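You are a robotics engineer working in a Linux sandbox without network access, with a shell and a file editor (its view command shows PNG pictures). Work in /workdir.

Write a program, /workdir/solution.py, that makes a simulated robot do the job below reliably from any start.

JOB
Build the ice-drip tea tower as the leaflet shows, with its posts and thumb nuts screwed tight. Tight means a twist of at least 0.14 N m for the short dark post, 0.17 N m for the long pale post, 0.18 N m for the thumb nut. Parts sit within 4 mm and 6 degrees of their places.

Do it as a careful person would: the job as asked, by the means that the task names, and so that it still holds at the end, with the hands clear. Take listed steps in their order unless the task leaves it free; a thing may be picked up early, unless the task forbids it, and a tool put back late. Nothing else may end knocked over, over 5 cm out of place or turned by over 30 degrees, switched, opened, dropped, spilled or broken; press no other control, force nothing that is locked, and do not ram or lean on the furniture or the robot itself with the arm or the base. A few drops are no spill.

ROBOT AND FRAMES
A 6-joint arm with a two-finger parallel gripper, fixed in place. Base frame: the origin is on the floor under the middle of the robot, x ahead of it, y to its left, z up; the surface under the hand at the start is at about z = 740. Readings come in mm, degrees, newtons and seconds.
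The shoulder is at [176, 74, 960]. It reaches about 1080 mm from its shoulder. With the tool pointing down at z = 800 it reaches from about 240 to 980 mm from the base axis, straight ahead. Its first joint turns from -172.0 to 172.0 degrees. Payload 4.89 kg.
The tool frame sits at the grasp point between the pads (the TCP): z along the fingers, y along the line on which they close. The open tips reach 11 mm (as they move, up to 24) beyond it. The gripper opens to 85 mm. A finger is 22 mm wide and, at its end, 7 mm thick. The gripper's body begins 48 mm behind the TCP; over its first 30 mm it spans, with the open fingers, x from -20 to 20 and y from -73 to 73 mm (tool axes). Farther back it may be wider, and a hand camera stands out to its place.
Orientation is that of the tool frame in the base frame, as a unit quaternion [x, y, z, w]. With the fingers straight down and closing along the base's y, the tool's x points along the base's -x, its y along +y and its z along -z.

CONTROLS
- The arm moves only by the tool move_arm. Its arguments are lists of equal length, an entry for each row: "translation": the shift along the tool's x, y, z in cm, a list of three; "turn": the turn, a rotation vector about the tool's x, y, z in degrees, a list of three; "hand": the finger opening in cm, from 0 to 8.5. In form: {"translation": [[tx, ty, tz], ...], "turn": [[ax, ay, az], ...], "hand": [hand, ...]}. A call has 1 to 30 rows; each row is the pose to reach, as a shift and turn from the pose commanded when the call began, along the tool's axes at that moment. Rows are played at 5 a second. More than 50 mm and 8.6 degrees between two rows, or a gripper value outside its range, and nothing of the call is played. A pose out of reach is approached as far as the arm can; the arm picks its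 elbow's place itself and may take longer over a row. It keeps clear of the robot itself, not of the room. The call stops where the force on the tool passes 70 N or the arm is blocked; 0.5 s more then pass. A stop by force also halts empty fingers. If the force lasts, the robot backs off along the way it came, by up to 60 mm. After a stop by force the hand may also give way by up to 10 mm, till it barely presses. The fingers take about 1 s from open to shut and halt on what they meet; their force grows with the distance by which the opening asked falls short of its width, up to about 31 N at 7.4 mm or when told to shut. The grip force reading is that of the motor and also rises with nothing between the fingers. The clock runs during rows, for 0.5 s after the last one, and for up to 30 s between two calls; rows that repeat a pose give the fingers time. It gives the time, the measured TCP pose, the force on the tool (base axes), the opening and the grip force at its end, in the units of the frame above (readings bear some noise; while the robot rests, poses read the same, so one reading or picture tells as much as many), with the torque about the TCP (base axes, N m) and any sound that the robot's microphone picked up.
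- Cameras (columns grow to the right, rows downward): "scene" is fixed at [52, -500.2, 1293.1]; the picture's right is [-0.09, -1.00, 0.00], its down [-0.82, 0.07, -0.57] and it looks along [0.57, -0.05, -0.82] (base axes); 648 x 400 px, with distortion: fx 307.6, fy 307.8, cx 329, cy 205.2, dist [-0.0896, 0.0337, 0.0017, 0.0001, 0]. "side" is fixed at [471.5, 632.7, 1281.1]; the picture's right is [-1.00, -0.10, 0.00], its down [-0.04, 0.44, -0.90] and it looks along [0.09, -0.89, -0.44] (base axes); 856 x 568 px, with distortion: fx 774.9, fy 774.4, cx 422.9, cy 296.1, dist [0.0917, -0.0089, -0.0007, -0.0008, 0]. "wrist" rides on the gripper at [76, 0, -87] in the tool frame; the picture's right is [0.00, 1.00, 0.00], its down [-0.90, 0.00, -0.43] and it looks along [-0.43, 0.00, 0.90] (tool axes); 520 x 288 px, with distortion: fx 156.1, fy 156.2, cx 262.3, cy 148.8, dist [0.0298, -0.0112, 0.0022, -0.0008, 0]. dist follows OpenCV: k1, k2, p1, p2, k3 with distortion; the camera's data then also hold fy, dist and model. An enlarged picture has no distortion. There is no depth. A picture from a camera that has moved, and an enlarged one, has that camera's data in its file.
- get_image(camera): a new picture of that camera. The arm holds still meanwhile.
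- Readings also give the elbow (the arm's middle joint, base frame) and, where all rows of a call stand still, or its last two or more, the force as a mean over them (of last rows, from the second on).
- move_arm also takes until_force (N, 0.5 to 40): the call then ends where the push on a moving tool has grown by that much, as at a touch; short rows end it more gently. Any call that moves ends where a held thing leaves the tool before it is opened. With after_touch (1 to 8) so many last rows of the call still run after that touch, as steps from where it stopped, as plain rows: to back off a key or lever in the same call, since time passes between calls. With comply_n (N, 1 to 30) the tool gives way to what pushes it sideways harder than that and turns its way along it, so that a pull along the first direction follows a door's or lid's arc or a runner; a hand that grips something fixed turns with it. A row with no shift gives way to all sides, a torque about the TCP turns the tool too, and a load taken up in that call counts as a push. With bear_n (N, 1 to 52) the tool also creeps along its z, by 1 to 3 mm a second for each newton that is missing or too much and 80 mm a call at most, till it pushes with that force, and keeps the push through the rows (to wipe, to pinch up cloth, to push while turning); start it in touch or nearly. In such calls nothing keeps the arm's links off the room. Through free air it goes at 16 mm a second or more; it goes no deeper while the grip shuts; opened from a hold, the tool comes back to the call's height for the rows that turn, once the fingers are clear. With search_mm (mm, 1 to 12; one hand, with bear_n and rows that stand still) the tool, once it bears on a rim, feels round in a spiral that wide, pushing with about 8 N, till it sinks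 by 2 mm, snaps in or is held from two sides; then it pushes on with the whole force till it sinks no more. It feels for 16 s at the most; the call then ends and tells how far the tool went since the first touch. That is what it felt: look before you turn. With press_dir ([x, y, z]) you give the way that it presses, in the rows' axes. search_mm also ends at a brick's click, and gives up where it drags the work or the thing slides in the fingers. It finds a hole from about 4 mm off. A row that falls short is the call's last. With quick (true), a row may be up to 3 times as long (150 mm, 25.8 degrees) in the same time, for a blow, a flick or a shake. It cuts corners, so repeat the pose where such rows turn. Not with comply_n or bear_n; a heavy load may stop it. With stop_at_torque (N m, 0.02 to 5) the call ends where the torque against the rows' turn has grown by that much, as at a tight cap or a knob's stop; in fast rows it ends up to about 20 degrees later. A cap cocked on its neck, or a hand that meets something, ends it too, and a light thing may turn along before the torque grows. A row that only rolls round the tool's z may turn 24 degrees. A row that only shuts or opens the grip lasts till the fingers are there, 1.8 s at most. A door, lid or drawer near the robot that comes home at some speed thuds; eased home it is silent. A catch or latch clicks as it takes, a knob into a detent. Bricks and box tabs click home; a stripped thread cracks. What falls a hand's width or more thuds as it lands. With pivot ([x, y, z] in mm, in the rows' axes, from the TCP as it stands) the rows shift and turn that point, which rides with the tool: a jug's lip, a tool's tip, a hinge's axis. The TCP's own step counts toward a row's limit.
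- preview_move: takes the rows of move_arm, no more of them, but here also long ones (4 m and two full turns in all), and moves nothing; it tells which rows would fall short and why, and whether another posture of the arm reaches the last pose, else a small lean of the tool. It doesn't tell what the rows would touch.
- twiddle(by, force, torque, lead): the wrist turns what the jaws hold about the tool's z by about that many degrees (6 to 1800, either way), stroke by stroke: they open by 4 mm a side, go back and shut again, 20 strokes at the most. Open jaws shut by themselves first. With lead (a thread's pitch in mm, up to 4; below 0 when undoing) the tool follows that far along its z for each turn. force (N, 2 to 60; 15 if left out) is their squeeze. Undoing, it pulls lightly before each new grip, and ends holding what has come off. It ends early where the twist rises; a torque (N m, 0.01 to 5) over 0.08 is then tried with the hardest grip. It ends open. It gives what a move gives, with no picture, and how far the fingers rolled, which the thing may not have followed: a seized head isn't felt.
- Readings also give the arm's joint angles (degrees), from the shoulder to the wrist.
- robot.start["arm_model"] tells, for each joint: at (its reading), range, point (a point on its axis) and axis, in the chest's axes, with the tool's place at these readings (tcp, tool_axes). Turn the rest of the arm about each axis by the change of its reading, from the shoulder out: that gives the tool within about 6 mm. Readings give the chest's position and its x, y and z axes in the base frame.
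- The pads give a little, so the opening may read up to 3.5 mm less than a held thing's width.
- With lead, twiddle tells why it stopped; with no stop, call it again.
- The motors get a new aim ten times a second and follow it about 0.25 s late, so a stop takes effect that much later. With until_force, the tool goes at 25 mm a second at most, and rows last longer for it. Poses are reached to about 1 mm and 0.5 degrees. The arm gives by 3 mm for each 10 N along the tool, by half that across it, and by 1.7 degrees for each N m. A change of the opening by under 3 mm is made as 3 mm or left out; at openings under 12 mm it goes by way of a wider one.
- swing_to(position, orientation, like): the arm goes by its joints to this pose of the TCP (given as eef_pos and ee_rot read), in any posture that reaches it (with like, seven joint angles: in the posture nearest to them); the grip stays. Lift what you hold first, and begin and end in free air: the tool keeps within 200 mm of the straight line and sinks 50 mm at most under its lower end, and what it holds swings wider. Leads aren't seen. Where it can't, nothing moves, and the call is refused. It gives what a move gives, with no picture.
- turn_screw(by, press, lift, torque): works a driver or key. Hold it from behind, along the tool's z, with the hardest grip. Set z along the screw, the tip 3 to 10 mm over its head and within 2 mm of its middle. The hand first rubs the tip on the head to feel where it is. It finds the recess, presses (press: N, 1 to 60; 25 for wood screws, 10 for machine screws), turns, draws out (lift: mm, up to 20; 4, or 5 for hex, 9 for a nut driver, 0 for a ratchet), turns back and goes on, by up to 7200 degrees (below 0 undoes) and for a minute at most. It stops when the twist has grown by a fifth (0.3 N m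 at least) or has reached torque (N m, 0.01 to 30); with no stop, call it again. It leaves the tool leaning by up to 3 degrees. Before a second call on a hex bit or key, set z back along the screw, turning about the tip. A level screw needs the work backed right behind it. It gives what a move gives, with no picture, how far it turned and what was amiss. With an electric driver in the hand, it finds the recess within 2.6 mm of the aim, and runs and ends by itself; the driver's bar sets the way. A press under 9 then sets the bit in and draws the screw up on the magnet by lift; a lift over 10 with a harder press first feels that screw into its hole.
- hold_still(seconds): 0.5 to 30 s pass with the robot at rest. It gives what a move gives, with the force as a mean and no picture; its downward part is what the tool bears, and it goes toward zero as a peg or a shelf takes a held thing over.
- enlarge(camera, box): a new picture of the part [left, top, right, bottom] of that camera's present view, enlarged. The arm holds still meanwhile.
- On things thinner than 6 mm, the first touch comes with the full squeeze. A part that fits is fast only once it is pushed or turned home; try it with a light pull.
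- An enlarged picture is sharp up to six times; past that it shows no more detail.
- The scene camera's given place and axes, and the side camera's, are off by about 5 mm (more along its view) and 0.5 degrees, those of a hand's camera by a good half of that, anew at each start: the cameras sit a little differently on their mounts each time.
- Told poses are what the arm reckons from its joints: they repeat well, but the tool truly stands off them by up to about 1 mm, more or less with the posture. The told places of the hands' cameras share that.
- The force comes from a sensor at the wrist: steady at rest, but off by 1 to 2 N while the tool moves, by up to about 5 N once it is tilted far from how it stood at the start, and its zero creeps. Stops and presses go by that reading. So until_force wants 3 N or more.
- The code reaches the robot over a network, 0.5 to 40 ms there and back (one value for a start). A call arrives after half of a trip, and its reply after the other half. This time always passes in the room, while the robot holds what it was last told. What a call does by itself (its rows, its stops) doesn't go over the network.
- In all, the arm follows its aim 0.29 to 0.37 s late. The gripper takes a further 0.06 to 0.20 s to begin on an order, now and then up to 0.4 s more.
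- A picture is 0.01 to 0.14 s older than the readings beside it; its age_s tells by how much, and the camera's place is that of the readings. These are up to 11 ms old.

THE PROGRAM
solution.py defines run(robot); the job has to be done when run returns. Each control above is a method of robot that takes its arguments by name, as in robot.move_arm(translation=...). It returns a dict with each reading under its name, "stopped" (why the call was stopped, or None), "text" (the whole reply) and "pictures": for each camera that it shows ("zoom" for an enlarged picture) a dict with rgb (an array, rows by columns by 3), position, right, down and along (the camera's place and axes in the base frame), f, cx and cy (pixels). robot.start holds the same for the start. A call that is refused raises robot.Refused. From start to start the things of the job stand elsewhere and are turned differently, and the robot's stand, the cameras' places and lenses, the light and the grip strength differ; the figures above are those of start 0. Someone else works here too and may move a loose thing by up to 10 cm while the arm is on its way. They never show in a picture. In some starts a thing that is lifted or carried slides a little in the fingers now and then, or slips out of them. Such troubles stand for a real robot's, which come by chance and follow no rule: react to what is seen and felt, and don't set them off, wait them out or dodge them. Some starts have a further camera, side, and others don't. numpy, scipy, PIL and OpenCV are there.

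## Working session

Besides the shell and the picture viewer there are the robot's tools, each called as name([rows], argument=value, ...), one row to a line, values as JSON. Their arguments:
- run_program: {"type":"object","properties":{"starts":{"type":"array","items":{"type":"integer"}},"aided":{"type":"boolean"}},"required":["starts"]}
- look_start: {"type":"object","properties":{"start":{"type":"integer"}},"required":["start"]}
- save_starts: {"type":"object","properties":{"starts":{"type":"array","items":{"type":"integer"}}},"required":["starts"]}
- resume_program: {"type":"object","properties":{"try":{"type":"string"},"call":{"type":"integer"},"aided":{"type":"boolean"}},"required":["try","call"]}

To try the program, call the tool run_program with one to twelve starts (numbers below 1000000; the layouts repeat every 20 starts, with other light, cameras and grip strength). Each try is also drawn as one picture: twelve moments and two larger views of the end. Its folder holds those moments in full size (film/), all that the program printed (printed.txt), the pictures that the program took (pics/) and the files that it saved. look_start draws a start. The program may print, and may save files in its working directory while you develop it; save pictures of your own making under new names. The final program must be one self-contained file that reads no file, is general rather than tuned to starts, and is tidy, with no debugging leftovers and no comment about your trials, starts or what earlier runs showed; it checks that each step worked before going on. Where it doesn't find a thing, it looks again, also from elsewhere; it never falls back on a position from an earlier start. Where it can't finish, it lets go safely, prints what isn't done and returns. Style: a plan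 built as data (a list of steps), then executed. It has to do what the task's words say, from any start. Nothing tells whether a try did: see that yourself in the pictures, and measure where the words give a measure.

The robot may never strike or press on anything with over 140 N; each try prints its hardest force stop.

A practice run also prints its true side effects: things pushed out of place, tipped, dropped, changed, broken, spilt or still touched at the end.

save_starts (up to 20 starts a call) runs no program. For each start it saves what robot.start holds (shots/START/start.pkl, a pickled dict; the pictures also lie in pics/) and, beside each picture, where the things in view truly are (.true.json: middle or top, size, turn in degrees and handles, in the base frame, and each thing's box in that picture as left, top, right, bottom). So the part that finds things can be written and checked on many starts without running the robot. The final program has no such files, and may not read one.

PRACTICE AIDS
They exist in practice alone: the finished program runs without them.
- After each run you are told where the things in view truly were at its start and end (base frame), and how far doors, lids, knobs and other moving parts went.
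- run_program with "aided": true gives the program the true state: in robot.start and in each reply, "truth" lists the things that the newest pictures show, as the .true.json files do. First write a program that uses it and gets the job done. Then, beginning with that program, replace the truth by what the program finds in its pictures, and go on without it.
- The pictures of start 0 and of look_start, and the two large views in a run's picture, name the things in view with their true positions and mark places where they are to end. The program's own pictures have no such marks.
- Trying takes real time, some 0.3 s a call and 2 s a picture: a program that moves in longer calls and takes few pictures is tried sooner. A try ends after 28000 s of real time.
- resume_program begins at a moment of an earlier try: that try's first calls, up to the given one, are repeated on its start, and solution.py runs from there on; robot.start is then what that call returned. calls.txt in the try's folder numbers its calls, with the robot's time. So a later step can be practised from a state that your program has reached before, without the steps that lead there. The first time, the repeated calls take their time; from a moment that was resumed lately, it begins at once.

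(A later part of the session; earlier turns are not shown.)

```bash
cd /workdir && cat src/a_geom.py src/b_arm.py src/c_shapes.py
```

```text
import collections
import functools
import itertools

import cv2
import numpy as np
from scipy import ndimage
from scipy.spatial.transform import Rotation

# ----------------------------------------------------------------------------
# Geometry: millimetres, degrees, 4 x 4 poses
# ----------------------------------------------------------------------------

X, Y, Z = np.eye(3)
TABLE = 740.0


def unit(v):
    v = np.asarray(v, float)
    return v / np.linalg.norm(v, axis=-1, keepdims=True)


def turn(vector):
    """Rotation matrix of a rotation vector in degrees."""
    return cv2.Rodrigues(np.radians(np.asarray(vector, float)))[0]


def turn_vector(rotation):
    return Rotation.from_matrix(rotation[:3, :3]).as_rotvec(degrees=True)


def pose(position=(0, 0, 0), rotation=None):
    t = np.eye(4)
    t[:3, 3] = position
    if rotation is not None:
        t[:3, :3] = rotation
    return t


def inverse(t):
    return np.linalg.inv(t)


def apply(t, points):
    return np.asarray(points, float) @ t[:3, :3].T + t[:3, 3]


def shifted(t, vector):
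    return pose(t[:3, 3] + vector, t[:3, :3])


def heading(angle):
    return np.array([np.cos(np.radians(angle)), np.sin(np.radians(angle)), 0.0])


def bearing(v):
    return float(np.degrees(np.arctan2(v[1], v[0])))


def wrap(angle, period=360.0):
    return (angle + period / 2) % period - period / 2


def angle_between(a, b):
    return float(np.degrees(np.arccos(np.clip(unit(a) @ unit(b), -1, 1))))


def flat_distance(a, b):
    return float(np.hypot(a[0] - b[0], a[1] - b[1]))


def hand_axes(yaw, lean=0.0):
    """Tool axes: fingers down, the camera facing `yaw`, the tips leaning that way by `lean`."""
    return turn(Z * yaw) @ turn(Y * (180.0 - lean))


# ----------------------------------------------------------------------------
# The arm
# ----------------------------------------------------------------------------

class Kinematics:
    """Closed-form kinematics of the arm in its elbow-up posture, sized from the robot's own model."""

    def __init__(self, start):
        model = start['arm_model']
        points = np.array(model['point']) + start['chest position']
        side = np.array(model['axis'][1])
        self.origin = points[0]
        self.upper = np.linalg.norm(np.cross(points[3] - points[1], side))
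        self.fore = np.linalg.norm(np.cross(points[4] - points[3], side))
        self.offset = (points[5] - points[0]) @ side
        self.elbow_offset = (points[3] - points[0]) @ side
        tcp = np.array(model['tcp']) + start['chest position']
        self.link = abs((tcp - points[5]) @ model['axis'][5])
        self.length = (tcp - points[5]) @ model['axis'][6]
        self.limits = np.array(model['range'])[[0, 1, 3, 4, 5, 6]]

    def forward(self, q):
        """The tool's pose, and the elbow and the three wrist joints' places."""
        swing = turn(Z * q[0])
        ahead, side = swing[:, 0], swing[:, 1]
        a, b = np.radians([q[1], q[1] + q[2]])
        elbow = self.origin + self.elbow_offset * side + self.upper * (np.sin(a) * ahead + np.cos(a) * Z)
        first = elbow + self.fore * (np.sin(b) * ahead + np.cos(b) * Z)
        second = first + (self.offset - self.elbow_offset) * side
        pitched = swing @ turn(Y * (q[1] + q[2] - q[3]))
        third = second + self.link * pitched[:, 0]
        axes = pitched @ turn(X * (90 - q[4])) @ turn(Y * 180) @ turn(Z * q[5])
        return pose(third + self.length * axes[:, 2], axes), np.array([elbow, first, second, third])

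    def solve(self, tool, margin=4.0):
        """Joint angles for a tool pose, or None where it is out of easy reach."""
        axis = tool[:3, 2]
        wrist = tool[:3, 3] - self.length * axis - self.origin
        radius = np.hypot(wrist[0], wrist[1])
        if radius < self.offset + 130:
            return None
        q0 = bearing(wrist) - np.degrees(np.arcsin(self.offset / radius))
        ahead, side = heading(q0), heading(q0 + 90)
        link = np.cross(axis, side)
        if np.linalg.norm(link) < 0.4:
            return None
        link = unit(link)
        pitch = np.degrees(np.arctan2(-link[2], link @ ahead))
        x, z = (wrist - self.link * link) @ ahead, (wrist - self.link * link)[2]
        bend = (x * x + z * z - self.upper ** 2 - self.fore ** 2) / (2 * self.upper * self.fore)
        if abs(bend) > np.cos(np.radians(10 + 2 * margin)):
            return None
        q2 = np.arccos(bend)
        q1 = np.arctan2(x, z) - np.arctan2(self.fore * np.sin(q2), self.upper + self.fore * bend)
        q1, q2 = np.degrees([q1, q2])
        q4 = np.degrees(np.arccos(np.clip(axis @ side, -1, 1)))
        q = np.array([q0, q1, q2, q1 + q2 - pitch, q4, 0.0])
        q[5] = bearing(self.forward(q)[0][:3, :3].T @ tool[:3, 0])
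        inside = np.all(q > self.limits[:, 0] + margin) and np.all(q < self.limits[:, 1] - margin)
        return q if inside else None


class Arm:
    """Moves the tool through absolute poses and keeps the latest readings."""

    def __init__(self, robot):
        self.robot = robot
        self.kin = Kinematics(robot.start)
        self.hand = float(min(robot.start['opening'], 85.0))
        self.note(robot.start)
        self.aim = self.tool.copy()

    def note(self, reply):
        self.tool = pose(reply['eef_pos'], Rotation.from_quat(reply['ee_rot']).as_matrix())
        self.opening = reply['opening']
        return reply

    def play(self, poses, hand=None, **options):
        """One call through these poses. Returns the reason for a stop, or None."""
        if hand is not None:
            self.hand = float(np.clip(hand, 0, 85))
        steps = [inverse(self.aim) @ p for p in poses]
        reply = self.note(self.robot.move_arm(
            translation=[(s[:3, 3] / 10).tolist() for s in steps],
            turn=[turn_vector(s).tolist() for s in steps],
            hand=[self.hand / 10] * len(steps), **options))
        off = inverse(poses[-1]) @ self.tool
        astray = np.linalg.norm(off[:3, 3]) > 2.5 or np.linalg.norm(turn_vector(off)) > 1.0
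        self.aim = self.tool.copy() if reply['stopped'] or astray or 'bear_n' in options else poses[-1]
        return reply['stopped']

    def follow(self, poses, hand=None, **options):
        """Plays any number of poses, in as many calls as it takes."""
        for first in range(0, len(poses), 20):
            stop = self.play(poses[first:first + 20], hand, **options)
            if stop:
                return stop
        return None

    @staticmethod
    def line(start, end, step=45.0, angle=8.0):
        shift, spin = end[:3, 3] - start[:3, 3], turn_vector(inverse(start) @ end)
        count = int(max(1, np.ceil(np.linalg.norm(shift) / step), np.ceil(np.linalg.norm(spin) / angle)))
        return [pose(start[:3, 3] + shift * s, start[:3, :3] @ turn(spin * s))
                for s in np.arange(1, count + 1) / count]

    def arc(self, start, end):
        """Poses between two reachable ones, with all joints turning evenly."""
        a, b = self.kin.solve(start, -3.0), self.kin.solve(end, -3.0)
        if a is None or b is None:
            return self.line(start, end)
        count = 1
        while True:
            poses = [self.kin.forward(a + (b - a) * s)[0] for s in np.arange(1, count) / count] + [end]
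            steps = [inverse(p) @ n for p, n in zip([start] + poses, poses)]
            size = max(max(np.linalg.norm(s[:3, 3]) / 47, np.linalg.norm(turn_vector(s)) / 8.2) for s in steps)
            if size <= 1 and np.abs(b - a).max() <= 12 * count:
                return poses
            count = max(count + 1, int(count * size))

    def move(self, target, hand=None, step=45.0, **options):
        return self.follow(self.line(self.aim, target, step), hand, **options)

    def twiddle(self, **options):
        """Turns what lies between the fingers. Returns how far they rolled, and whether the torque was reached."""
        reply = self.note(self.robot.twiddle(**options))
        self.aim, self.hand = self.tool.copy(), self.opening
        return abs(reply['fingers rolled']), 'torque asked for' in (reply['stopped'] or '')

    @property
    def gripping(self):
        return self.opening > self.hand + 2.5

    def corrected(self, target):
        """The pose to ask for, so that the tool ends at the target despite its present error."""
        return pose(target[:3, 3] + (self.aim - self.tool)[:3, 3], self.aim[:3, :3] @ self.tool[:3, :3].T @ target[:3, :3])


# ----------------------------------------------------------------------------
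# Shapes: stacks of prisms and cylinders, with the edges that a camera can see
# ----------------------------------------------------------------------------

def polygon(radius, corners, phase=0.0):
    return np.array([radius * heading(phase + 360.0 * i / corners)[:2] for i in range(corners)])


def rectangle(length, width):
    return np.array([[1, 1], [-1, 1], [-1, -1], [1, -1]]) * [length / 2, width / 2]


def prism_planes(corners, bottom, top):
    """Rows (a, b, c, d) with a x + b y + c z + d <= 0 inside the prism."""
    sides = np.roll(corners, -1, 0) - corners
    normals = unit(np.c_[sides[:, 1], -sides[:, 0]])
    walls = np.c_[normals, np.zeros(len(corners)), -(normals * corners).sum(1)]
    return np.vstack([walls, [0, 0, 1, -top], [0, 0, -1, bottom]])


def hidden(points, eye, solids, slack=0.6):
    """Which points lie behind or inside one of the convex solids, seen from the eye."""
    result = np.zeros(len(points), bool)
    for planes in solids:
        here = points @ planes[:, :3].T + planes[:, 3] + slack
        there = planes[:, :3] @ eye + planes[:, 3] + slack
        crossing = here / np.where(np.abs(here - there) < 1e-9, 1e-9, here - there)
        enter = np.where(here > 0, np.where(there > 0, 2.0, crossing), 0.0).max(1)
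        leave = np.where((here <= 0) & (there > 0), crossing, 1.0).min(1)
        result |= enter < leave
    return result


class Shape:
    """A thing's form. The origin is the middle of its foot, and z runs up its axis."""

    def __init__(self, spacing=3.0):
        self.spacing = spacing
        self.samples = np.zeros((0, 4, 3))      # point, tangent, and the two adjoining faces' normals
        self.skin = np.zeros((0, 2, 3))         # point and normal
        self.cylinders, self.solids = [], []
        self.corners = np.zeros((0, 3))
        self.height = self.radius = 0.0

    def add_edge(self, points, tangents, first, second):
        self.samples = np.vstack([self.samples, np.stack(np.broadcast_arrays(points, tangents, first, second), 1)])

    def add_skin(self, points, normals):
        self.skin = np.vstack([self.skin, np.stack(np.broadcast_arrays(points, normals), 1)])

    def along(self, a, b):
        count = max(2, int(np.linalg.norm(b - a) / self.spacing))
        return a + (b - a) * ((np.arange(count) + 0.5) / count)[:, None]

    def around(self, radius):
        count = max(8, int(2 * np.pi * radius / self.spacing))
        return np.c_[polygon(1.0, count), np.zeros(count)]

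    def circle(self, radius, z, face=None, wall=True, x=0.0):
        """A circular edge, seen where its flat face or its outer wall faces the camera."""
        out = self.around(radius)
        first = out if face is None else face * Z
        self.add_edge(out * radius + [x, 0, z], np.cross(Z, out), first, out if wall else first)
        return self

    def hole(self, radius, z, face=1, x=0.0):
        return self.circle(radius, z, face, False, x)

    def add_solid(self, corners, bottom, top):
        self.solids.append(prism_planes(corners, bottom, top))
        self.corners = np.vstack([self.corners] + [np.c_[corners, np.full(len(corners), z)] for z in (bottom, top)])
        self.height = max(self.height, top)
        self.radius = max(self.radius, np.linalg.norm(corners, axis=1).max())

    def cylinder(self, radius, bottom, top, ends=(-1, 1), x=0.0, skin=True):
        self.add_solid(polygon(radius, 16) + [x, 0], bottom, top)
        self.cylinders.append((radius, self.along(np.array([x, 0, bottom]), np.array([x, 0, top]))))
        for face in ends:
            self.circle(radius, top if face > 0 else bottom, face, x=x)
        if skin:
            out = self.around(radius)[::3]
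            for z in np.linspace(bottom, top, 2 + int(np.ceil((top - bottom) / 14)))[1:-1]:
                self.add_skin(out * radius + [x, 0, z], out)
        return self

    def face(self, radius, z, side=1):
        """Points on a flat ring that show the thing's colour."""
        self.add_skin(self.around(radius)[::2] * radius + Z * z, side * Z)
        return self

    def prism(self, corners, bottom, top, skin=True):
        self.add_solid(corners, bottom, top)
        normals = self.solids[-1][:len(corners), :3]
        points = np.c_[corners, np.zeros(len(corners))]
        for i, (a, b) in enumerate(zip(points, np.roll(points, -1, 0))):
            self.add_edge(self.along(a, b) + Z * top, unit(b - a), normals[i], Z)
            self.add_edge(self.along(a, b) + Z * bottom, unit(b - a), normals[i], -Z)
            self.add_edge(self.along(a + Z * bottom, a + Z * top), Z, normals[i], normals[i - 1])
            if skin:
                self.add_skin(self.along((a + b) / 2 + Z * bottom, (a + b) / 2 + Z * top)[1::3], normals[i])
        return self

    def board(self, length, width, bottom, top, rows=2):
        self.prism(rectangle(length, width), bottom, top, skin=False)
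        spots = np.array([[x * length, y * width, 0]
                          for x in np.linspace(-0.45, 0.45, 10) for y in np.linspace(-0.4, 0.4, rows)])
        self.add_skin(spots + Z * top, Z)
        self.add_skin(spots + Z * bottom, -Z)
        return self

    def join(self, other, place):
        """Adds the edges and the bulk of another shape that stands upright at this place."""
        self.samples = np.vstack([self.samples, other.samples @ place[:3, :3].T + np.outer([1, 0, 0, 0], place[:3, 3])])
        self.cylinders += [(radius, apply(place, axis)) for radius, axis in other.cylinders]
        self.solids += other.placed(place)
        self.corners = np.vstack([self.corners, apply(place, other.corners)])
        self.height, self.radius = self.corners[:, 2].max(), max(self.radius, other.radius)

    def edges(self, place, eye, covers=()):
        """Points and tangents of the edges seen from the eye when the thing is at this place."""
        local = apply(inverse(place), eye)
        point, tangent, first, second = self.samples.transpose(1, 0, 2)
        rays = unit(local - point)
        facing = np.maximum((rays * first).sum(1), (rays * second).sum(1)) > 0.08
        points, tangents = [point[facing]], [tangent[facing]]
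        for radius, axis in self.cylinders:
            out = (local - axis[0]) * [1, 1, 0]
            distance = np.linalg.norm(out)
            if distance > radius * 1.05:
                slant = radius / distance
                for side in (-1, 1):
                    outline = slant * out + side * np.sqrt(1 - slant ** 2) * np.cross(Z, out)
                    points.append(axis + radius * outline / distance)
                    tangents.append(np.broadcast_to(Z, axis.shape))
        points, tangents = np.vstack(points), np.vstack(tangents)
        seen = ~hidden(points, local, self.solids)
        points, tangents = apply(place, points[seen]), tangents[seen] @ place[:3, :3].T
        seen = ~hidden(points, eye, covers, -1.0)
        return points[seen], tangents[seen]

    def surface(self, place, eye, covers=()):
        """Points of the thing's surface seen from the eye."""
        local = apply(inverse(place), eye)
        point, normal = self.skin.transpose(1, 0, 2)
        point = point[(unit(local - point) * normal).sum(1) > 0.3]
        point = apply(place, point[~hidden(point, local, self.solids)])
        return point[~hidden(point, eye, covers, -1.0)]

    def placed(self, place):
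        return [planes @ inverse(place) for planes in self.solids]


STUD = 75.0         # the studs' distance from the tower's axis
BASE_TOP = 24.0
FOOT = 12.0         # the length of a post's brass foot


def post_shape(length):
    corners = polygon(14.43, 6, 30)
    shape = Shape().prism(corners, 0, length).cylinder(3.9, length, length + 19, (), skin=False)
    points = np.c_[corners, np.full(6, FOOT)]
    for a, b, normal in zip(points, np.roll(points, -1, 0), shape.solids[0][:, :3]):
        shape.add_edge(shape.along(a, b), unit(b - a), normal, normal)
    return shape.hole(3.1, length + 20).face(9, length).hole(4.5, 0, -1)


def glass_shape(bottom, top, bore, marks):
    shape = Shape().cylinder(28, bottom, top).hole(bore, top).face(12, top)
    for z in marks:
        shape.circle(27.9, z)
    return shape


def nut_shape():
    shape = Shape(2.0).cylinder(14.2, 0, 13.5, (-1,)).cylinder(12.2, 16.9, 17, (1,), skin=False)
    return shape.face(8, 17).face(9, 0, -1).hole(4.5, 0, -1)


def needle_shape():
    shape = Shape(2.0).cylinder(9.9, 83.6, 98, (-1,)).cylinder(9.25, 101.9, 102, (1,), skin=False).face(5, 102)
    shape.cylinder(2.9, 14, 84, (), skin=False)
    shape.spacing = 0.4
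    return shape.cylinder(1.5, 0, 2, (-1,), skin=False)


SHAPES = {
    'base': Shape(5.0).board(204, 116, 0, BASE_TOP).hole(29.5, BASE_TOP)
    .cylinder(3.9, BASE_TOP, 33, (), STUD, False).hole(3.1, 34, x=STUD)
    .cylinder(3.9, BASE_TOP, 33, (), -STUD, False).hole(3.1, 34, x=-STUD),
    'shelf': Shape(4.0).board(192, 54, 0, 10).hole(15.2, 10).hole(4.8, 10, x=STUD).hole(4.8, 10, x=-STUD),
    'rack': Shape(5.0).board(230, 68, 0, 32).hole(9, 32, x=-15).hole(9, 32, x=75),
    'leaflet': Shape(8.0).board(300, 420, 0, 2, rows=8),
    'dark post': post_shape(78),
    'pale post': post_shape(94),
    'beaker': glass_shape(0, 66, 25.8, (18, 36, 54)),
    'ice funnel': glass_shape(26, 92, 25.3, (45, 63, 81)).cylinder(7.5, 0, 26, (), skin=False),
    'leaf funnel': Shape().cylinder(24, 26, 72).hole(21.3, 72).cylinder(7.5, 0, 26, (), skin=False),
    'ring': Shape().cylinder(21, 9, 18).cylinder(14.5, 0, 9, (), skin=False).hole(10.5, 18).face(16, 18)
    .face(18, 9, -1).hole(8.3, 0, -1).hole(12.5, 0, -1),
    'basket': Shape().cylinder(24.5, 28, 36).cylinder(20, 0, 28, ()).hole(18.9, 36).face(21.7, 36),
    'plate': Shape().cylinder(22, 7, 16).cylinder(17.5, 0, 7, (), skin=False).hole(18, 16).face(20, 16).face(16, 16)
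    .face(12, 0, -1).hole(16, 0, -1),
    'lid': Shape().cylinder(28, 7, 17).cylinder(24.3, 0, 7, (), skin=False).hole(7, 17).face(20, 17)
    .face(15, 0, -1).hole(22.5, 0, -1),
    'nut': nut_shape(),
    'needle': needle_shape(),
}
```

```bash
cd /workdir && cat src/d_view.py src/e_find.py
```

```text
# ----------------------------------------------------------------------------
# Pictures, and fitting shapes to their edges
# ----------------------------------------------------------------------------

class View:
    """One picture with its camera. `mount` corrects the told camera pose, `covers` are solids in the way."""

    def __init__(self, picture, mount, covers=()):
        axes = Rotation.from_matrix(np.column_stack([picture[k] for k in ('right', 'down', 'along')]))
        self.told = pose(picture['position'], axes.as_matrix())
        self.mount, self.covers = mount, list(covers)
        self.f, self.centre = picture['f'], np.array([picture['cx'], picture['cy']])
        self.dist = picture.get('dist')
        self.rgb = cv2.GaussianBlur(picture['rgb'].astype(np.float32), (0, 0), 0.8)
        self.size = np.array(self.rgb.shape[1::-1])
        self.fields = {}

    @property
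    def pose(self):
        return self.told @ self.mount

    @property
    def eye(self):
        return self.pose[:3, 3]

    def project(self, points, camera=None):
        local = apply(inverse(self.pose if camera is None else camera), points)
        flat = np.clip(local[..., :2] / np.maximum(local[..., 2:], 1e-3), -3, 3)
        if self.dist is not None:
            square = (flat ** 2).sum(-1, keepdims=True)
            flat = flat * (1 + self.dist[0] * square + self.dist[1] * square ** 2)
        return flat * self.f + self.centre

    def inside(self, pixels, margin=2.0):
        return np.all((pixels >= margin) & (pixels <= self.size - 1 - margin), -1)

    def scale(self, point):
        """Pixels to a millimetre at this point."""
        return self.f / max(apply(inverse(self.pose), point)[2], 30.0)

    @staticmethod
    def sample(image, pixels):
        pixels = np.ascontiguousarray(pixels, np.float32)
        return cv2.remap(image, pixels, None, cv2.INTER_LINEAR, borderMode=cv2.BORDER_REPLICATE)

    def outline(self, shape, place, covers=()):
        """The shape's visible edge points, their pixels and the edges' normals in the picture."""
        points, tangents = shape.edges(place, self.eye, self.covers + list(covers))
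        pixels = self.project(points)
        along = self.project(points + tangents * 0.1) - pixels + 1e-9
        return points, pixels, unit(along[:, ::-1] * [1, -1])

    def claimed(self, things, kind):
        """The pixels that known things take up, save for those that a part of this kind may stand in front of."""
        mask = np.zeros(self.rgb.shape[:2], np.uint8)
        for thing in things:
            if thing.kind.colour == kind.colour or kind.colour in ('grey', 'print') or thing.name == 'leaflet':
                if apply(inverse(self.pose), thing.corners)[:, 2].min() > 20:
                    cv2.fillConvexPoly(mask, cv2.convexHull(self.project(thing.corners).round().astype(np.int32)), 1)
        return cv2.dilate(mask, np.ones((7, 7), np.uint8)) > 0

    def field(self, blur):
        """Edge strength and doubled edge direction, as a vector of length up to one per pixel."""
        blur = 2 ** (round(2 * np.log2(max(blur, 0.5))) / 2)
        if blur not in self.fields:
            logs = np.log(self.rgb + 14)
            dx, dy = (cv2.Sobel(logs, -1, i, 1 - i, scale=1 / 8) for i in (1, 0))
            vector = np.dstack([(dx * dx - dy * dy).mean(2), (2 * dx * dy).mean(2)])
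            vector /= (dx * dx + dy * dy).mean(2, keepdims=True) + 0.02 ** 2
            self.fields[blur] = cv2.GaussianBlur(vector, (0, 0), blur) * np.hypot(1, blur / 1.6)
        return self.fields[blur]

    def match(self, pixels, normals, reach):
        """How far along each normal the likeliest edge lies, and how clear it is (0 to 1)."""
        steps = np.arange(-np.ceil(reach) - 1.5, np.ceil(reach) + 1.6, 0.5)
        side = normals[:, ::-1] * [1, -1]
        line = pixels[:, None] + steps[:, None] * normals[:, None]
        profile = sum(self.sample(self.rgb, line + s * side[:, None]) for s in (-1.2, 0, 1.2)) / 3
        slope = np.linalg.norm(profile[:, 2:] - profile[:, :-2], axis=2)
        contrast = slope[:, 1:-1] / (np.linalg.norm(profile[:, 2:-2], axis=2) + 24)
        before, middle, after = slope[:, :-2], slope[:, 1:-1], slope[:, 2:]
        clear = np.where((middle >= before) & (middle > after), contrast ** 2 / (contrast ** 2 + 0.02 ** 2), 0)
        offsets = steps[2:-2] + 0.25 * (after - before) / np.maximum(2 * middle - before - after, 1e-6)
        best = (clear * np.exp(-0.7 * (steps[2:-2] / reach) ** 2)).argmax(1)
        rows = np.arange(len(pixels))
        return np.clip(offsets[rows, best], -reach - 1, reach + 1), clear[rows, best]


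def nudged(place, frame, change):
    """The place after a small shift and turn, both given in the axes of `frame` and about its origin."""
    return frame @ pose(change[:3], turn(change[3:])) @ inverse(frame) @ place


def edge_pairs(view, shape, place, reach, covers=()):
    """Model points, the pixels of the edges found near them, the normals there, and weights."""
    points, pixels, normals = view.outline(shape, place, covers)
    keep = view.inside(pixels, 3)
    points, pixels, normals = points[keep], pixels[keep], normals[keep]
    if len(points) < 4:
        return None
    offsets, clear = view.match(pixels, normals, max(1.5, reach * view.scale(points.mean(0))))
    return points, pixels + offsets[:, None] * normals, normals, clear


def misfit(view, pairs, move=None, camera=None):
    points, found, normals, _ = pairs
    return ((view.project(points if move is None else apply(move, points), camera) - found) * normals).sum(1)


def robust_step(residuals, weights, count, slack, spread, pull=None):
    """The change of `count` numbers that best lowers the residuals, outliers aside."""
    start = residuals(np.zeros(count))
    slopes = np.column_stack([(residuals(0.05 * e) - start) / 0.05 for e in np.eye(count)])
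    change, pull = np.zeros(count), np.zeros(count) if pull is None else pull
    stiffness = 1 / np.asarray(slack, float) ** 2
    for width in (2 * spread, spread, spread):
        trust = weights / (1 + ((start + slopes @ change) / width) ** 2) ** 2
        change = np.linalg.solve(slopes.T @ (trust[:, None] * slopes) + np.diag(stiffness),
                                 -slopes.T @ (trust * start) - stiffness * pull)
    return change


REACHES = (3.0, 2.0, 1.2, 0.8, 0.6)


def refine(shape, place, views, slack, frame=None, covers=(), reaches=REACHES):
    """The place of the shape, fitted to the pictures.

    `slack` tells how freely it may shift and turn in `frame` (0: not at all), by default about its middle.
    """
    frame = pose(apply(place, Z * shape.height / 2)) if frame is None else frame
    free = np.flatnonzero(slack)
    total = np.zeros(len(free))

    def move(change):
        full = np.zeros(6)
        full[free] = change
        return nudged(np.eye(4), frame, full)

    for reach in reaches:
        found = [(v, pairs) for v in views if (pairs := edge_pairs(v, shape, place, reach, covers)) is not None]
        if not found:
            break

        def residuals(change):
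            return np.concatenate([misfit(v, pairs, move(change)) for v, pairs in found])

        width = max(0.8, 0.6 * reach * max(v.scale(frame[:3, 3]) for v, _ in found))
        change = robust_step(residuals, np.concatenate([pairs[3] for _, pairs in found]), len(free),
                             np.asarray(slack)[free], width, total)
        total += change
        place = move(change) @ place
    return place


def support(shape, place, views, covers=()):
    """The share of the shape's visible edges that the pictures bear out, and how many points that rests on."""
    hits = []
    for view in views:
        points, pixels, normals = view.outline(shape, place, covers)
        keep = view.inside(pixels, 3)
        if keep.sum() >= 4:
            width = max(1.2, 0.5 * view.scale(place[:3, 3]))
            offsets, clear = view.match(pixels[keep], normals[keep], width)
            doubled = np.c_[normals[:, 0] ** 2 - normals[:, 1] ** 2, 2 * normals[:, 0] * normals[:, 1]][keep]
            vector = view.sample(view.field(0.5), (pixels[keep] + offsets[:, None] * normals[keep])[None])[0]
            aligned = np.clip((unit(vector + 1e-9) * doubled).sum(1), 0, 1) ** 2
            hits.append(clear * aligned * np.exp(-0.5 * (offsets / width) ** 2))
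    hits = np.concatenate(hits) if hits else np.zeros(0)
    return (float(hits.mean()) if len(hits) else 0.0), len(hits)


def calibrate(mount, shape, place, views, seeming):
    """Corrects the hand camera's mount in place, on a thing that rests on the table. Returns the thing's place.

    `seeming` tells for each picture where the thing appears to be with the mount as it is.
    """
    for reach, spread in ((2, 20), (4, 3), (3, 2.4), (2, 1.6), (1.5, 1.2), (1, 0.9), (0.7, 0.9), (0.7, 0.9)):
        found = [(v, pairs, place @ inverse(own)) for v, own in zip(views, seeming)
                 if (pairs := edge_pairs(v, shape, own, reach)) is not None]

        def move(change):
            return nudged(np.eye(4), pose(place[:3, 3]), [change[6], change[7], 0, 0, 0, change[8]])

        def residuals(change):
            camera = mount @ pose(change[:3], turn(change[3:6]))
            return np.concatenate([misfit(v, pairs, move(change) @ back, v.told @ camera) for v, pairs, back in found])

        change = robust_step(residuals, np.concatenate([pairs[3] for _, pairs, _ in found]), 9,
                             np.repeat([1.5, 0.2, 5.0], 3), spread,
                             np.r_[mount[:3, 3], turn_vector(mount), np.zeros(3)])
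        place = move(change) @ place
        mount[:] = mount @ pose(change[:3], turn(change[3:6]))
        seeming = [place] * len(views)
    return place


# ----------------------------------------------------------------------------
# Finding things
# ----------------------------------------------------------------------------

CELL = 4.0
GRID = np.stack([*np.meshgrid(np.arange(-1100, 1400, CELL), np.arange(-1300, 1300, CELL), indexing='ij')], -1)
GRID = np.dstack([GRID, np.full(GRID.shape[:2], TABLE)])


def chroma(rgb):
    logs = np.log(rgb + 6.0)
    return np.stack([logs[..., 0] - logs[..., 1], logs[..., 2] - logs[..., 1]], -1)


def commonest_chroma(rgb):
    """The chroma that most of the fairly bright and fairly grey pixels share."""
    values = chroma(rgb[rgb[..., 1] > 45])
    counts, *sides = np.histogram2d(*values.T, bins=(40, 50), range=[[-0.2, 0.2], [-0.3, 0.2]])
    peak = np.unravel_index(ndimage.gaussian_filter(counts, 1.5).argmax(), counts.shape)
    rough = np.array([side[i] + 0.005 for side, i in zip(sides, peak)])
    return np.median(values[np.linalg.norm(values - rough, axis=1) < 0.06], axis=0)


def largest_patch(mask):
    labels, count = ndimage.label(mask)
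    return labels == 1 + np.bincount(labels.ravel(), minlength=2)[1:].argmax()


def table_votes(view, grey):
    """For each cell of the grid: above zero where the picture shows bare table, below where it shows other things."""
    pixels = view.project(GRID)
    rgb = view.sample(view.rgb, pixels)
    bare = (np.linalg.norm(chroma(rgb) - grey, axis=-1) < 0.09) & (rgb[..., 1] > 35)
    return view.inside(pixels) * np.where(bare, 1, -0.6)


def table_top(votes):
    """The cells that the table's top covers, as far as it has been seen."""
    bare = largest_patch(ndimage.binary_opening(votes > 0, iterations=5))
    top = np.zeros(bare.shape, np.uint8)
    if bare.any():
        cv2.fillConvexPoly(top, cv2.convexHull(np.argwhere(bare)[:, ::-1].astype(np.int32)), 1)
    return top > 0


def ramp(values, zero, one):
    return np.clip((values - zero) / (one - zero), 0, 1)


# How well a pixel suits a colour, from its red and blue (both against the table's) and its brightness.
COLOURS = {
    'red': lambda r, b, light: ramp(r, 0.45, 0.7) * ramp(b + 0.6 * r, -0.05, 0.15),
    'blue': lambda r, b, light: ramp(b, 0.07, 0.2),
    'glass': lambda r, b, light: ramp(r, -0.025, -0.07) * ramp(b, 0.2, 0.1),
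    'brown': lambda r, b, light: ramp(r, 0.12, 0.24) * ramp(b + 1.5 * r, -0.08, 0.05) * ramp(b + 0.45 * r, 0.2, 0.05),
    'pale': lambda r, b, light: ramp(r, 0.07, 0.13) * ramp(b + 1.2 * r, 0.05, -0.03) * ramp(b, -0.9, -0.65),
    'brass': lambda r, b, light: ramp(b + 2.2 * np.maximum(r, 0), -0.03, -0.2) * ramp(b, -0.15, -0.3),
    'grey': lambda r, b, light: ramp(np.abs(r - 0.05), 0.13, 0.08) * ramp(np.abs(b + 0.05), 0.2, 0.12),
    'slate': lambda r, b, light: ramp(np.abs(r - 0.04), 0.14, 0.08) * ramp(np.abs(b), 0.2, 0.12) * ramp(light, 1.1, 0.5),
    'print': lambda r, b, light: ramp(np.abs(r - 0.07), 0.09, 0.04) * ramp(np.abs(b + 0.07), 0.2, 0.12),
    'black': lambda r, b, light: ramp(light, 0.55, 0.3) * ramp(r, 0.45, 0.3),
}


class Kind:
    """What the parts of one name share: colour, number, the turn after which they look the same, ways to rest."""

    def __init__(self, name, colour, count, symmetry, tilts, rare_tilts=(), shape=None):
        self.name, self.colour, self.count, self.symmetry = name, colour, count, symmetry
        self.tilts, self.rare_tilts = tilts, rare_tilts
        self.shape = shape or SHAPES[name]


KINDS = {kind.name: kind for kind in (
    Kind('base', 'slate', 1, 180, (0,)),
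    Kind('rack', 'pale', 1, 360, (0,)),
    Kind('shelf', 'brown', 2, 180, (0,)),
    Kind('leaflet', 'print', 1, 360, (60,)),
    Kind('ring', 'red', 2, 0, (0,), (180,)),
    Kind('plate', 'blue', 1, 0, (0,), (180,)),
    Kind('dark post', 'brown', 2, 60, (90,), (0,)),
    Kind('lid', 'brown', 1, 0, (0,), (180,)),
    Kind('pale post', 'pale', 2, 60, (0,), (90,)),
    Kind('nut', 'brass', 2, 0, (0,), (180, 90)),
    Kind('beaker', 'glass', 1, 0, (0,), (90, 180)),
    Kind('ice funnel', 'glass', 1, 0, (0, 90), (51, 180)),
    Kind('basket', 'grey', 1, 0, (0,), (82, 180)),
    Kind('leaf funnel', 'grey', 1, 0, (0, 90, 57), (180,)),
    Kind('needle', 'black', 1, 0, (0,), (85,)),
)}
SURE = 0.6      # a score above which no better candidate is sought
RAISED = {'shelf': 12.0, 'needle': 5.0}     # by the slats and by the rack's floor


class Thing:
    def __init__(self, kind, place, score=1.0):
        self.kind, self.name, self.shape = kind, kind.name, kind.shape
        self.place, self.score = place, score

    @property
    def middle(self):
        return apply(self.place, Z * self.shape.height / 2)

    @property
    def tilt(self):
        return angle_between(self.place[:3, 2], Z)

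    @property
    def lying(self):
        return 20 < self.tilt < 160

    @property
    def corners(self):
        return apply(self.place, self.shape.corners)

    @property
    def solids(self):
        return self.shape.placed(self.place)


def solids_near(things, point):
    return [solid for thing in things if flat_distance(thing.middle, point) < 120 + thing.shape.radius
            for solid in thing.solids]


def clearance(points, solids):
    """How far each point lies outside the nearest of the convex solids (a little less near corners)."""
    result = np.full(points.shape[:-1], np.inf)
    for planes in solids:
        result = np.minimum(result, (points @ planes[:, :3].T + planes[:, 3]).max(-1))
    return result


def resting(kind, spot, yaw, tilt, floor=TABLE):
    """The place of a part that rests on the floor with its middle over the spot."""
    rotation = turn(Z * yaw) @ turn(Y * tilt)
    middle = rotation[:, 2] * kind.shape.height / 2
    lowest = (kind.shape.corners @ rotation[2]).min()
    return pose([spot[0] - middle[0], spot[1] - middle[1], floor - lowest], rotation)


class Finder:
    """Looks for parts in pictures: colour proposes spots, edges settle the place."""

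    def __init__(self, grey, table):
        self.grey = grey
        self.cells = table
        self.box = ndimage.find_objects(table.astype(int))[0]

    def on_table(self, points):
        cells = np.clip(((points - GRID[0, 0])[..., :2] / CELL).round().astype(int), 0, np.array(GRID.shape[:2]) - 1)
        return self.cells[cells[..., 0], cells[..., 1]]

    def tint(self, view, colour):
        """How well each pixel of the view suits the colour."""
        if 'shades' not in view.fields:
            shades = chroma(view.rgb) - self.grey
            bare = (np.linalg.norm(shades, axis=2) < 0.06) & (view.rgb[..., 1] > 35)
            level = 100.0
            if bare.mean() > 0.15:
                shades, level = shades - np.median(shades[bare], axis=0), np.percentile(view.rgb[bare, 1], 65)
            view.fields['shades'] = shades[..., 0], shades[..., 1], view.rgb[..., 1] / level
        if colour not in view.fields:
            values = COLOURS[colour](*view.fields['shades']).astype(np.float32)
            if colour == 'print':
                busy = cv2.GaussianBlur(np.linalg.norm(view.field(0.5), axis=2), (0, 0), 8)
                values = np.minimum(1, 1.5 * cv2.GaussianBlur(values, (0, 0), 4)) * ramp(busy, 0.15, 0.35)
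            view.fields[colour] = values.astype(np.float32)
        return view.fields[colour]

    def spots(self, kind, height, views, others, area=None):
        """Spots that are worth a closer search, the likeliest first."""
        places = GRID[self.box] + Z * height
        free = self.cells[self.box].copy()
        if area is not None:
            free &= np.linalg.norm((places - area[0])[..., :2], axis=-1) < area[1]
        points = places[free]
        total, seen = np.zeros((2, len(points)))
        for view in views:
            pixels = view.project(points)
            values = self.tint(view, kind.colour) * ~view.claimed(others, kind)
            if kind.colour == 'grey':
                values = values * np.linalg.norm(view.field(0.5), axis=2) ** 2
            inside = view.inside(pixels)
            behind = view.eye + (points[inside] - view.eye) * (view.eye[2] - TABLE) / (view.eye[2] - TABLE - height)
            weight = np.where(self.on_table(behind), 1.0, 0.15)
            total[inside] += weight * values[tuple(pixels[inside].round().astype(int).T[::-1])]
            seen += inside
        likely = np.zeros(free.shape)
        likely[free] = total / (seen + 0.3)
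        size = min(kind.shape.radius, 50.0) * 0.6 / CELL
        likely = ndimage.gaussian_filter(likely, size) - 0.7 * ndimage.gaussian_filter(likely, 4 * size)
        peaks = (likely == ndimage.maximum_filter(likely, int(3 * size) | 1)) & free & (likely > 0.02)
        return places[peaks][np.argsort(-likely[peaks])]

    @staticmethod
    def best_views(point, views, count=4):
        def framing(view):
            pixel = view.project(point)
            return min(40.0, np.minimum(pixel, view.size - pixel).min() / view.scale(point)) + view.scale(point)
        return [v for v in sorted(views, key=framing, reverse=True)[:count] if framing(v) > 0]

    def sweep(self, kind, place, views, radius, step, covers=(), plane=(X, Y)):
        """The best shift of the place in the plane within the radius, and its merit."""
        line = np.arange(-radius, radius + 0.1, step)
        shifts = np.array([[x, y] for x in line for y in line if x * x + y * y <= 1.2 * radius ** 2]) @ plane
        edge, edges, tint, tints = np.zeros((4, len(shifts)))
        for view in views:
            points, _, normals = view.outline(kind.shape, place, covers)
            if len(points) > 3:
                some = slice(None, None, 1 + len(points) // 90)
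                doubled = np.c_[normals[:, 0] ** 2 - normals[:, 1] ** 2, 2 * normals[:, 0] * normals[:, 1]][some]
                pixels = view.project(points[some] + shifts[:, None])
                field = view.field(0.45 * step * view.scale(place[:3, 3]))
                edge += ((view.sample(field, pixels) * doubled).sum(2) * view.inside(pixels)).sum(1)
                edges += view.inside(pixels).sum(1)
            points = kind.shape.surface(place, view.eye, view.covers + list(covers))
            if len(points):
                pixels = view.project(points + shifts[:, None])
                tint += (view.sample(self.tint(view, kind.colour), pixels) * view.inside(pixels)).sum(1)
                tints += view.inside(pixels).sum(1)
        merit = edge / (edges + 15) + 0.4 * tint / (tints + 3)
        return shifted(place, shifts[merit.argmax()]), merit.max()

    def judge(self, kind, place, views, covers=()):
        """From 0 to 1: how well edges and colour bear out a part at this place."""
        share, count = support(kind.shape, place, views, covers)
        tints = [np.zeros(0)]
        for view in views:
            pixels = view.project(kind.shape.surface(place, view.eye, view.covers + list(covers)))
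            if view.inside(pixels).any():
                tints.append(view.sample(self.tint(view, kind.colour), pixels[view.inside(pixels)][None])[0])
        tints = np.concatenate(tints)
        colour = (tints.sum() + 0.5) / (len(tints) + 1)
        return share * count / (count + 6) * float(ramp(colour, 0.05, 0.5))

    def settle(self, kind, place, views, others):
        """A part refined from a place that is right to a few millimetres, still resting as it does."""
        covers = solids_near(others, place[:3, 3])
        round_ = kind.symmetry == 0 and abs(place[2, 2]) > 0.99
        lean = 0.4 * (kind.name == 'needle')
        slack = [8, 8, 0, lean, lean, 0 if round_ else 8]
        coarse = (9.0, 6.0, 4.0) if kind.shape.radius > 200 else ()
        place = refine(kind.shape, place, views, slack, covers=covers, reaches=coarse + REACHES)
        return Thing(kind, place, self.judge(kind, place, views, covers))

    def seek(self, kind, place, views, others, radius):
        """The like, from a place that may be off by as much as the radius."""
        swept = self.sweep(kind, place, views, radius, radius / 9, solids_near(others, place[:3, 3]))[0]
        return max((self.settle(kind, start, views, others) for start in (place, swept)), key=lambda thing: thing.score)

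    def search(self, kind, spot, tilt, floor, views, others):
        """The part that best explains the pictures near the spot, with this tilt."""
        size = kind.shape.radius
        radius, step, stride = (170, 14, 6) if size > 200 else (45, 5, 6) if size > 60 else (24, 4, 12)
        period = kind.symmetry if tilt % 180 == 0 else 360
        yaws = np.arange(0, max(period, 1), stride)
        if kind.name == 'leaflet':
            yaws = bearing(-spot) + np.arange(-60, 61, stride)
        views = self.best_views(np.array([*spot[:2], floor + 20]), views)
        tried = [self.sweep(kind, resting(kind, spot, yaw, tilt, floor), views[:3], radius, step) for yaw in yaws]
        tried.sort(key=lambda item: -item[1])
        found = [self.settle(kind, self.sweep(kind, place, views, step, step / 2)[0], views, others)
                 for place, _ in tried[:3]]
        best = max(found, key=lambda thing: thing.score)
        if tilt == 90 or kind.name == 'rack':
            body = pose(apply(best.place, kind.shape.skin[:, 0]).mean(0))
            other = self.sweep(kind, nudged(best.place, body, [0, 0, 0, 0, 0, 180]), views, 12, 2)[0]
            best = max(best, self.settle(kind, other, views, others), key=lambda thing: thing.score)
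        return best

    def candidates(self, kind, tilts, views, others, area=None, floor=None, limit=4, enough=1):
        """Places where a part of this kind may be, the best first."""
        found = []
        for tilt in tilts:
            level = TABLE + RAISED.get(kind.name, 0) * (tilt == 0) if floor is None else floor
            place = resting(kind, (0, 0), 0, tilt, level)
            height = min(np.percentile(apply(place, kind.shape.skin[:, 0])[:, 2], 70), level + 90) - TABLE
            for spot in self.spots(kind, height, views, others, area)[:limit]:
                sure = [t for t in found if t.score > SURE]
                if len(sure) < enough and not any(flat_distance(t.middle, spot) < 25 for t in sure):
                    thing = self.search(kind, spot, tilt, level, views, others)
                    if not any(overlap(thing, other) for other in others + sure):
                        found.append(thing)
        return sorted(found, key=lambda thing: -thing.score)

    def inventory(self, views, things, kinds, least):
        """Adds to the things what the pictures show of these kinds. Returns the doubtful candidates."""
        doubtful = []
        for kind in kinds:
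            while lacking := kind.count - sum(t.kind is kind for t in things):
                found = self.candidates(kind, kind.tilts, views, things, enough=lacking)
                if not found or found[0].score < least:
                    doubtful += found[:lacking + 2]
                    break
                for thing in found[:lacking]:
                    if thing.score >= least and not any(overlap(thing, other) for other in things):
                        things.append(thing)
        return doubtful

    def propped(self, thing, views, others):
        """The thing with its height and tilt left free, where that explains the pictures clearly better."""
        kind, covers = thing.kind, solids_near(others, thing.middle)
        step = min(15.0, 500 / max(kind.shape.radius, kind.shape.height / 2))
        best, bar = thing, thing.score + 0.06
        for tip in [np.zeros(3)] + [size * step * heading(a) for size in (1, 2) for a in range(0, 360, 60)]:
            place = nudged(thing.place, pose(thing.middle), [0, 0, 0, *tip])
            place = shifted(place, Z * (thing.corners[:, 2].min() - apply(place, kind.shape.corners)[:, 2].min()))
            place = self.sweep(kind, place, views, 12, 2, covers)[0]
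            place = refine(kind.shape, place, views, [6, 6, 6, 8, 8, 8], covers=covers, reaches=(4.0,) + REACHES)
            score = self.judge(kind, place, views, covers)
            if score > bar and apply(place, kind.shape.corners)[:, 2].min() > TABLE - 3:
                best, bar = Thing(kind, place, score), score
        return best

    def locate(self, kind, views, others, area, guesses=()):
        """A part that may have come to rest anyhow in the area (a spot and a radius), or None."""
        floors = [(level, None) for level in sorted({TABLE, TABLE + RAISED.get(kind.name, 0)})]
        floors += [(other.corners[:, 2].max() - 10 * (other.name == 'base'), other) for other in others
                   if other.name in ('base', 'rack', 'shelf') and flat_distance(other.middle, area[0]) < 100 + area[1]]
        found = [self.settle(kind, place, views, others) for place in guesses]
        for floor, under in floors:
            if not any(thing.score > SURE for thing in found):
                things = self.candidates(kind, kind.tilts + kind.rare_tilts, views, others, area, floor)
                found += [thing for thing in things
                          if under is None or clearance(np.append(thing.middle[:2], floor - 1), under.solids) < 0]

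        def merit(thing):
            return thing.score - 0.06 * (thing.tilt > 150)

        found.sort(key=merit, reverse=True)
        found = [self.propped(thing, views, others) for thing in found[:1 if found and found[0].score > SURE else 3]]
        return max((thing for thing in found if merit(thing) > 0.35), key=merit, default=None)


def overlap(a, b):
    """Whether two things cannot both be where they are thought to be."""
    if {a.name, b.name} == {'needle', 'rack'}:
        return False
    return any(clearance(apply(p.place, np.vstack([p.shape.skin[:, 0], Z * p.shape.height * 0.7])), q.solids).min() < -2.5
               for p, q in ((a, b), (b, a)))
```

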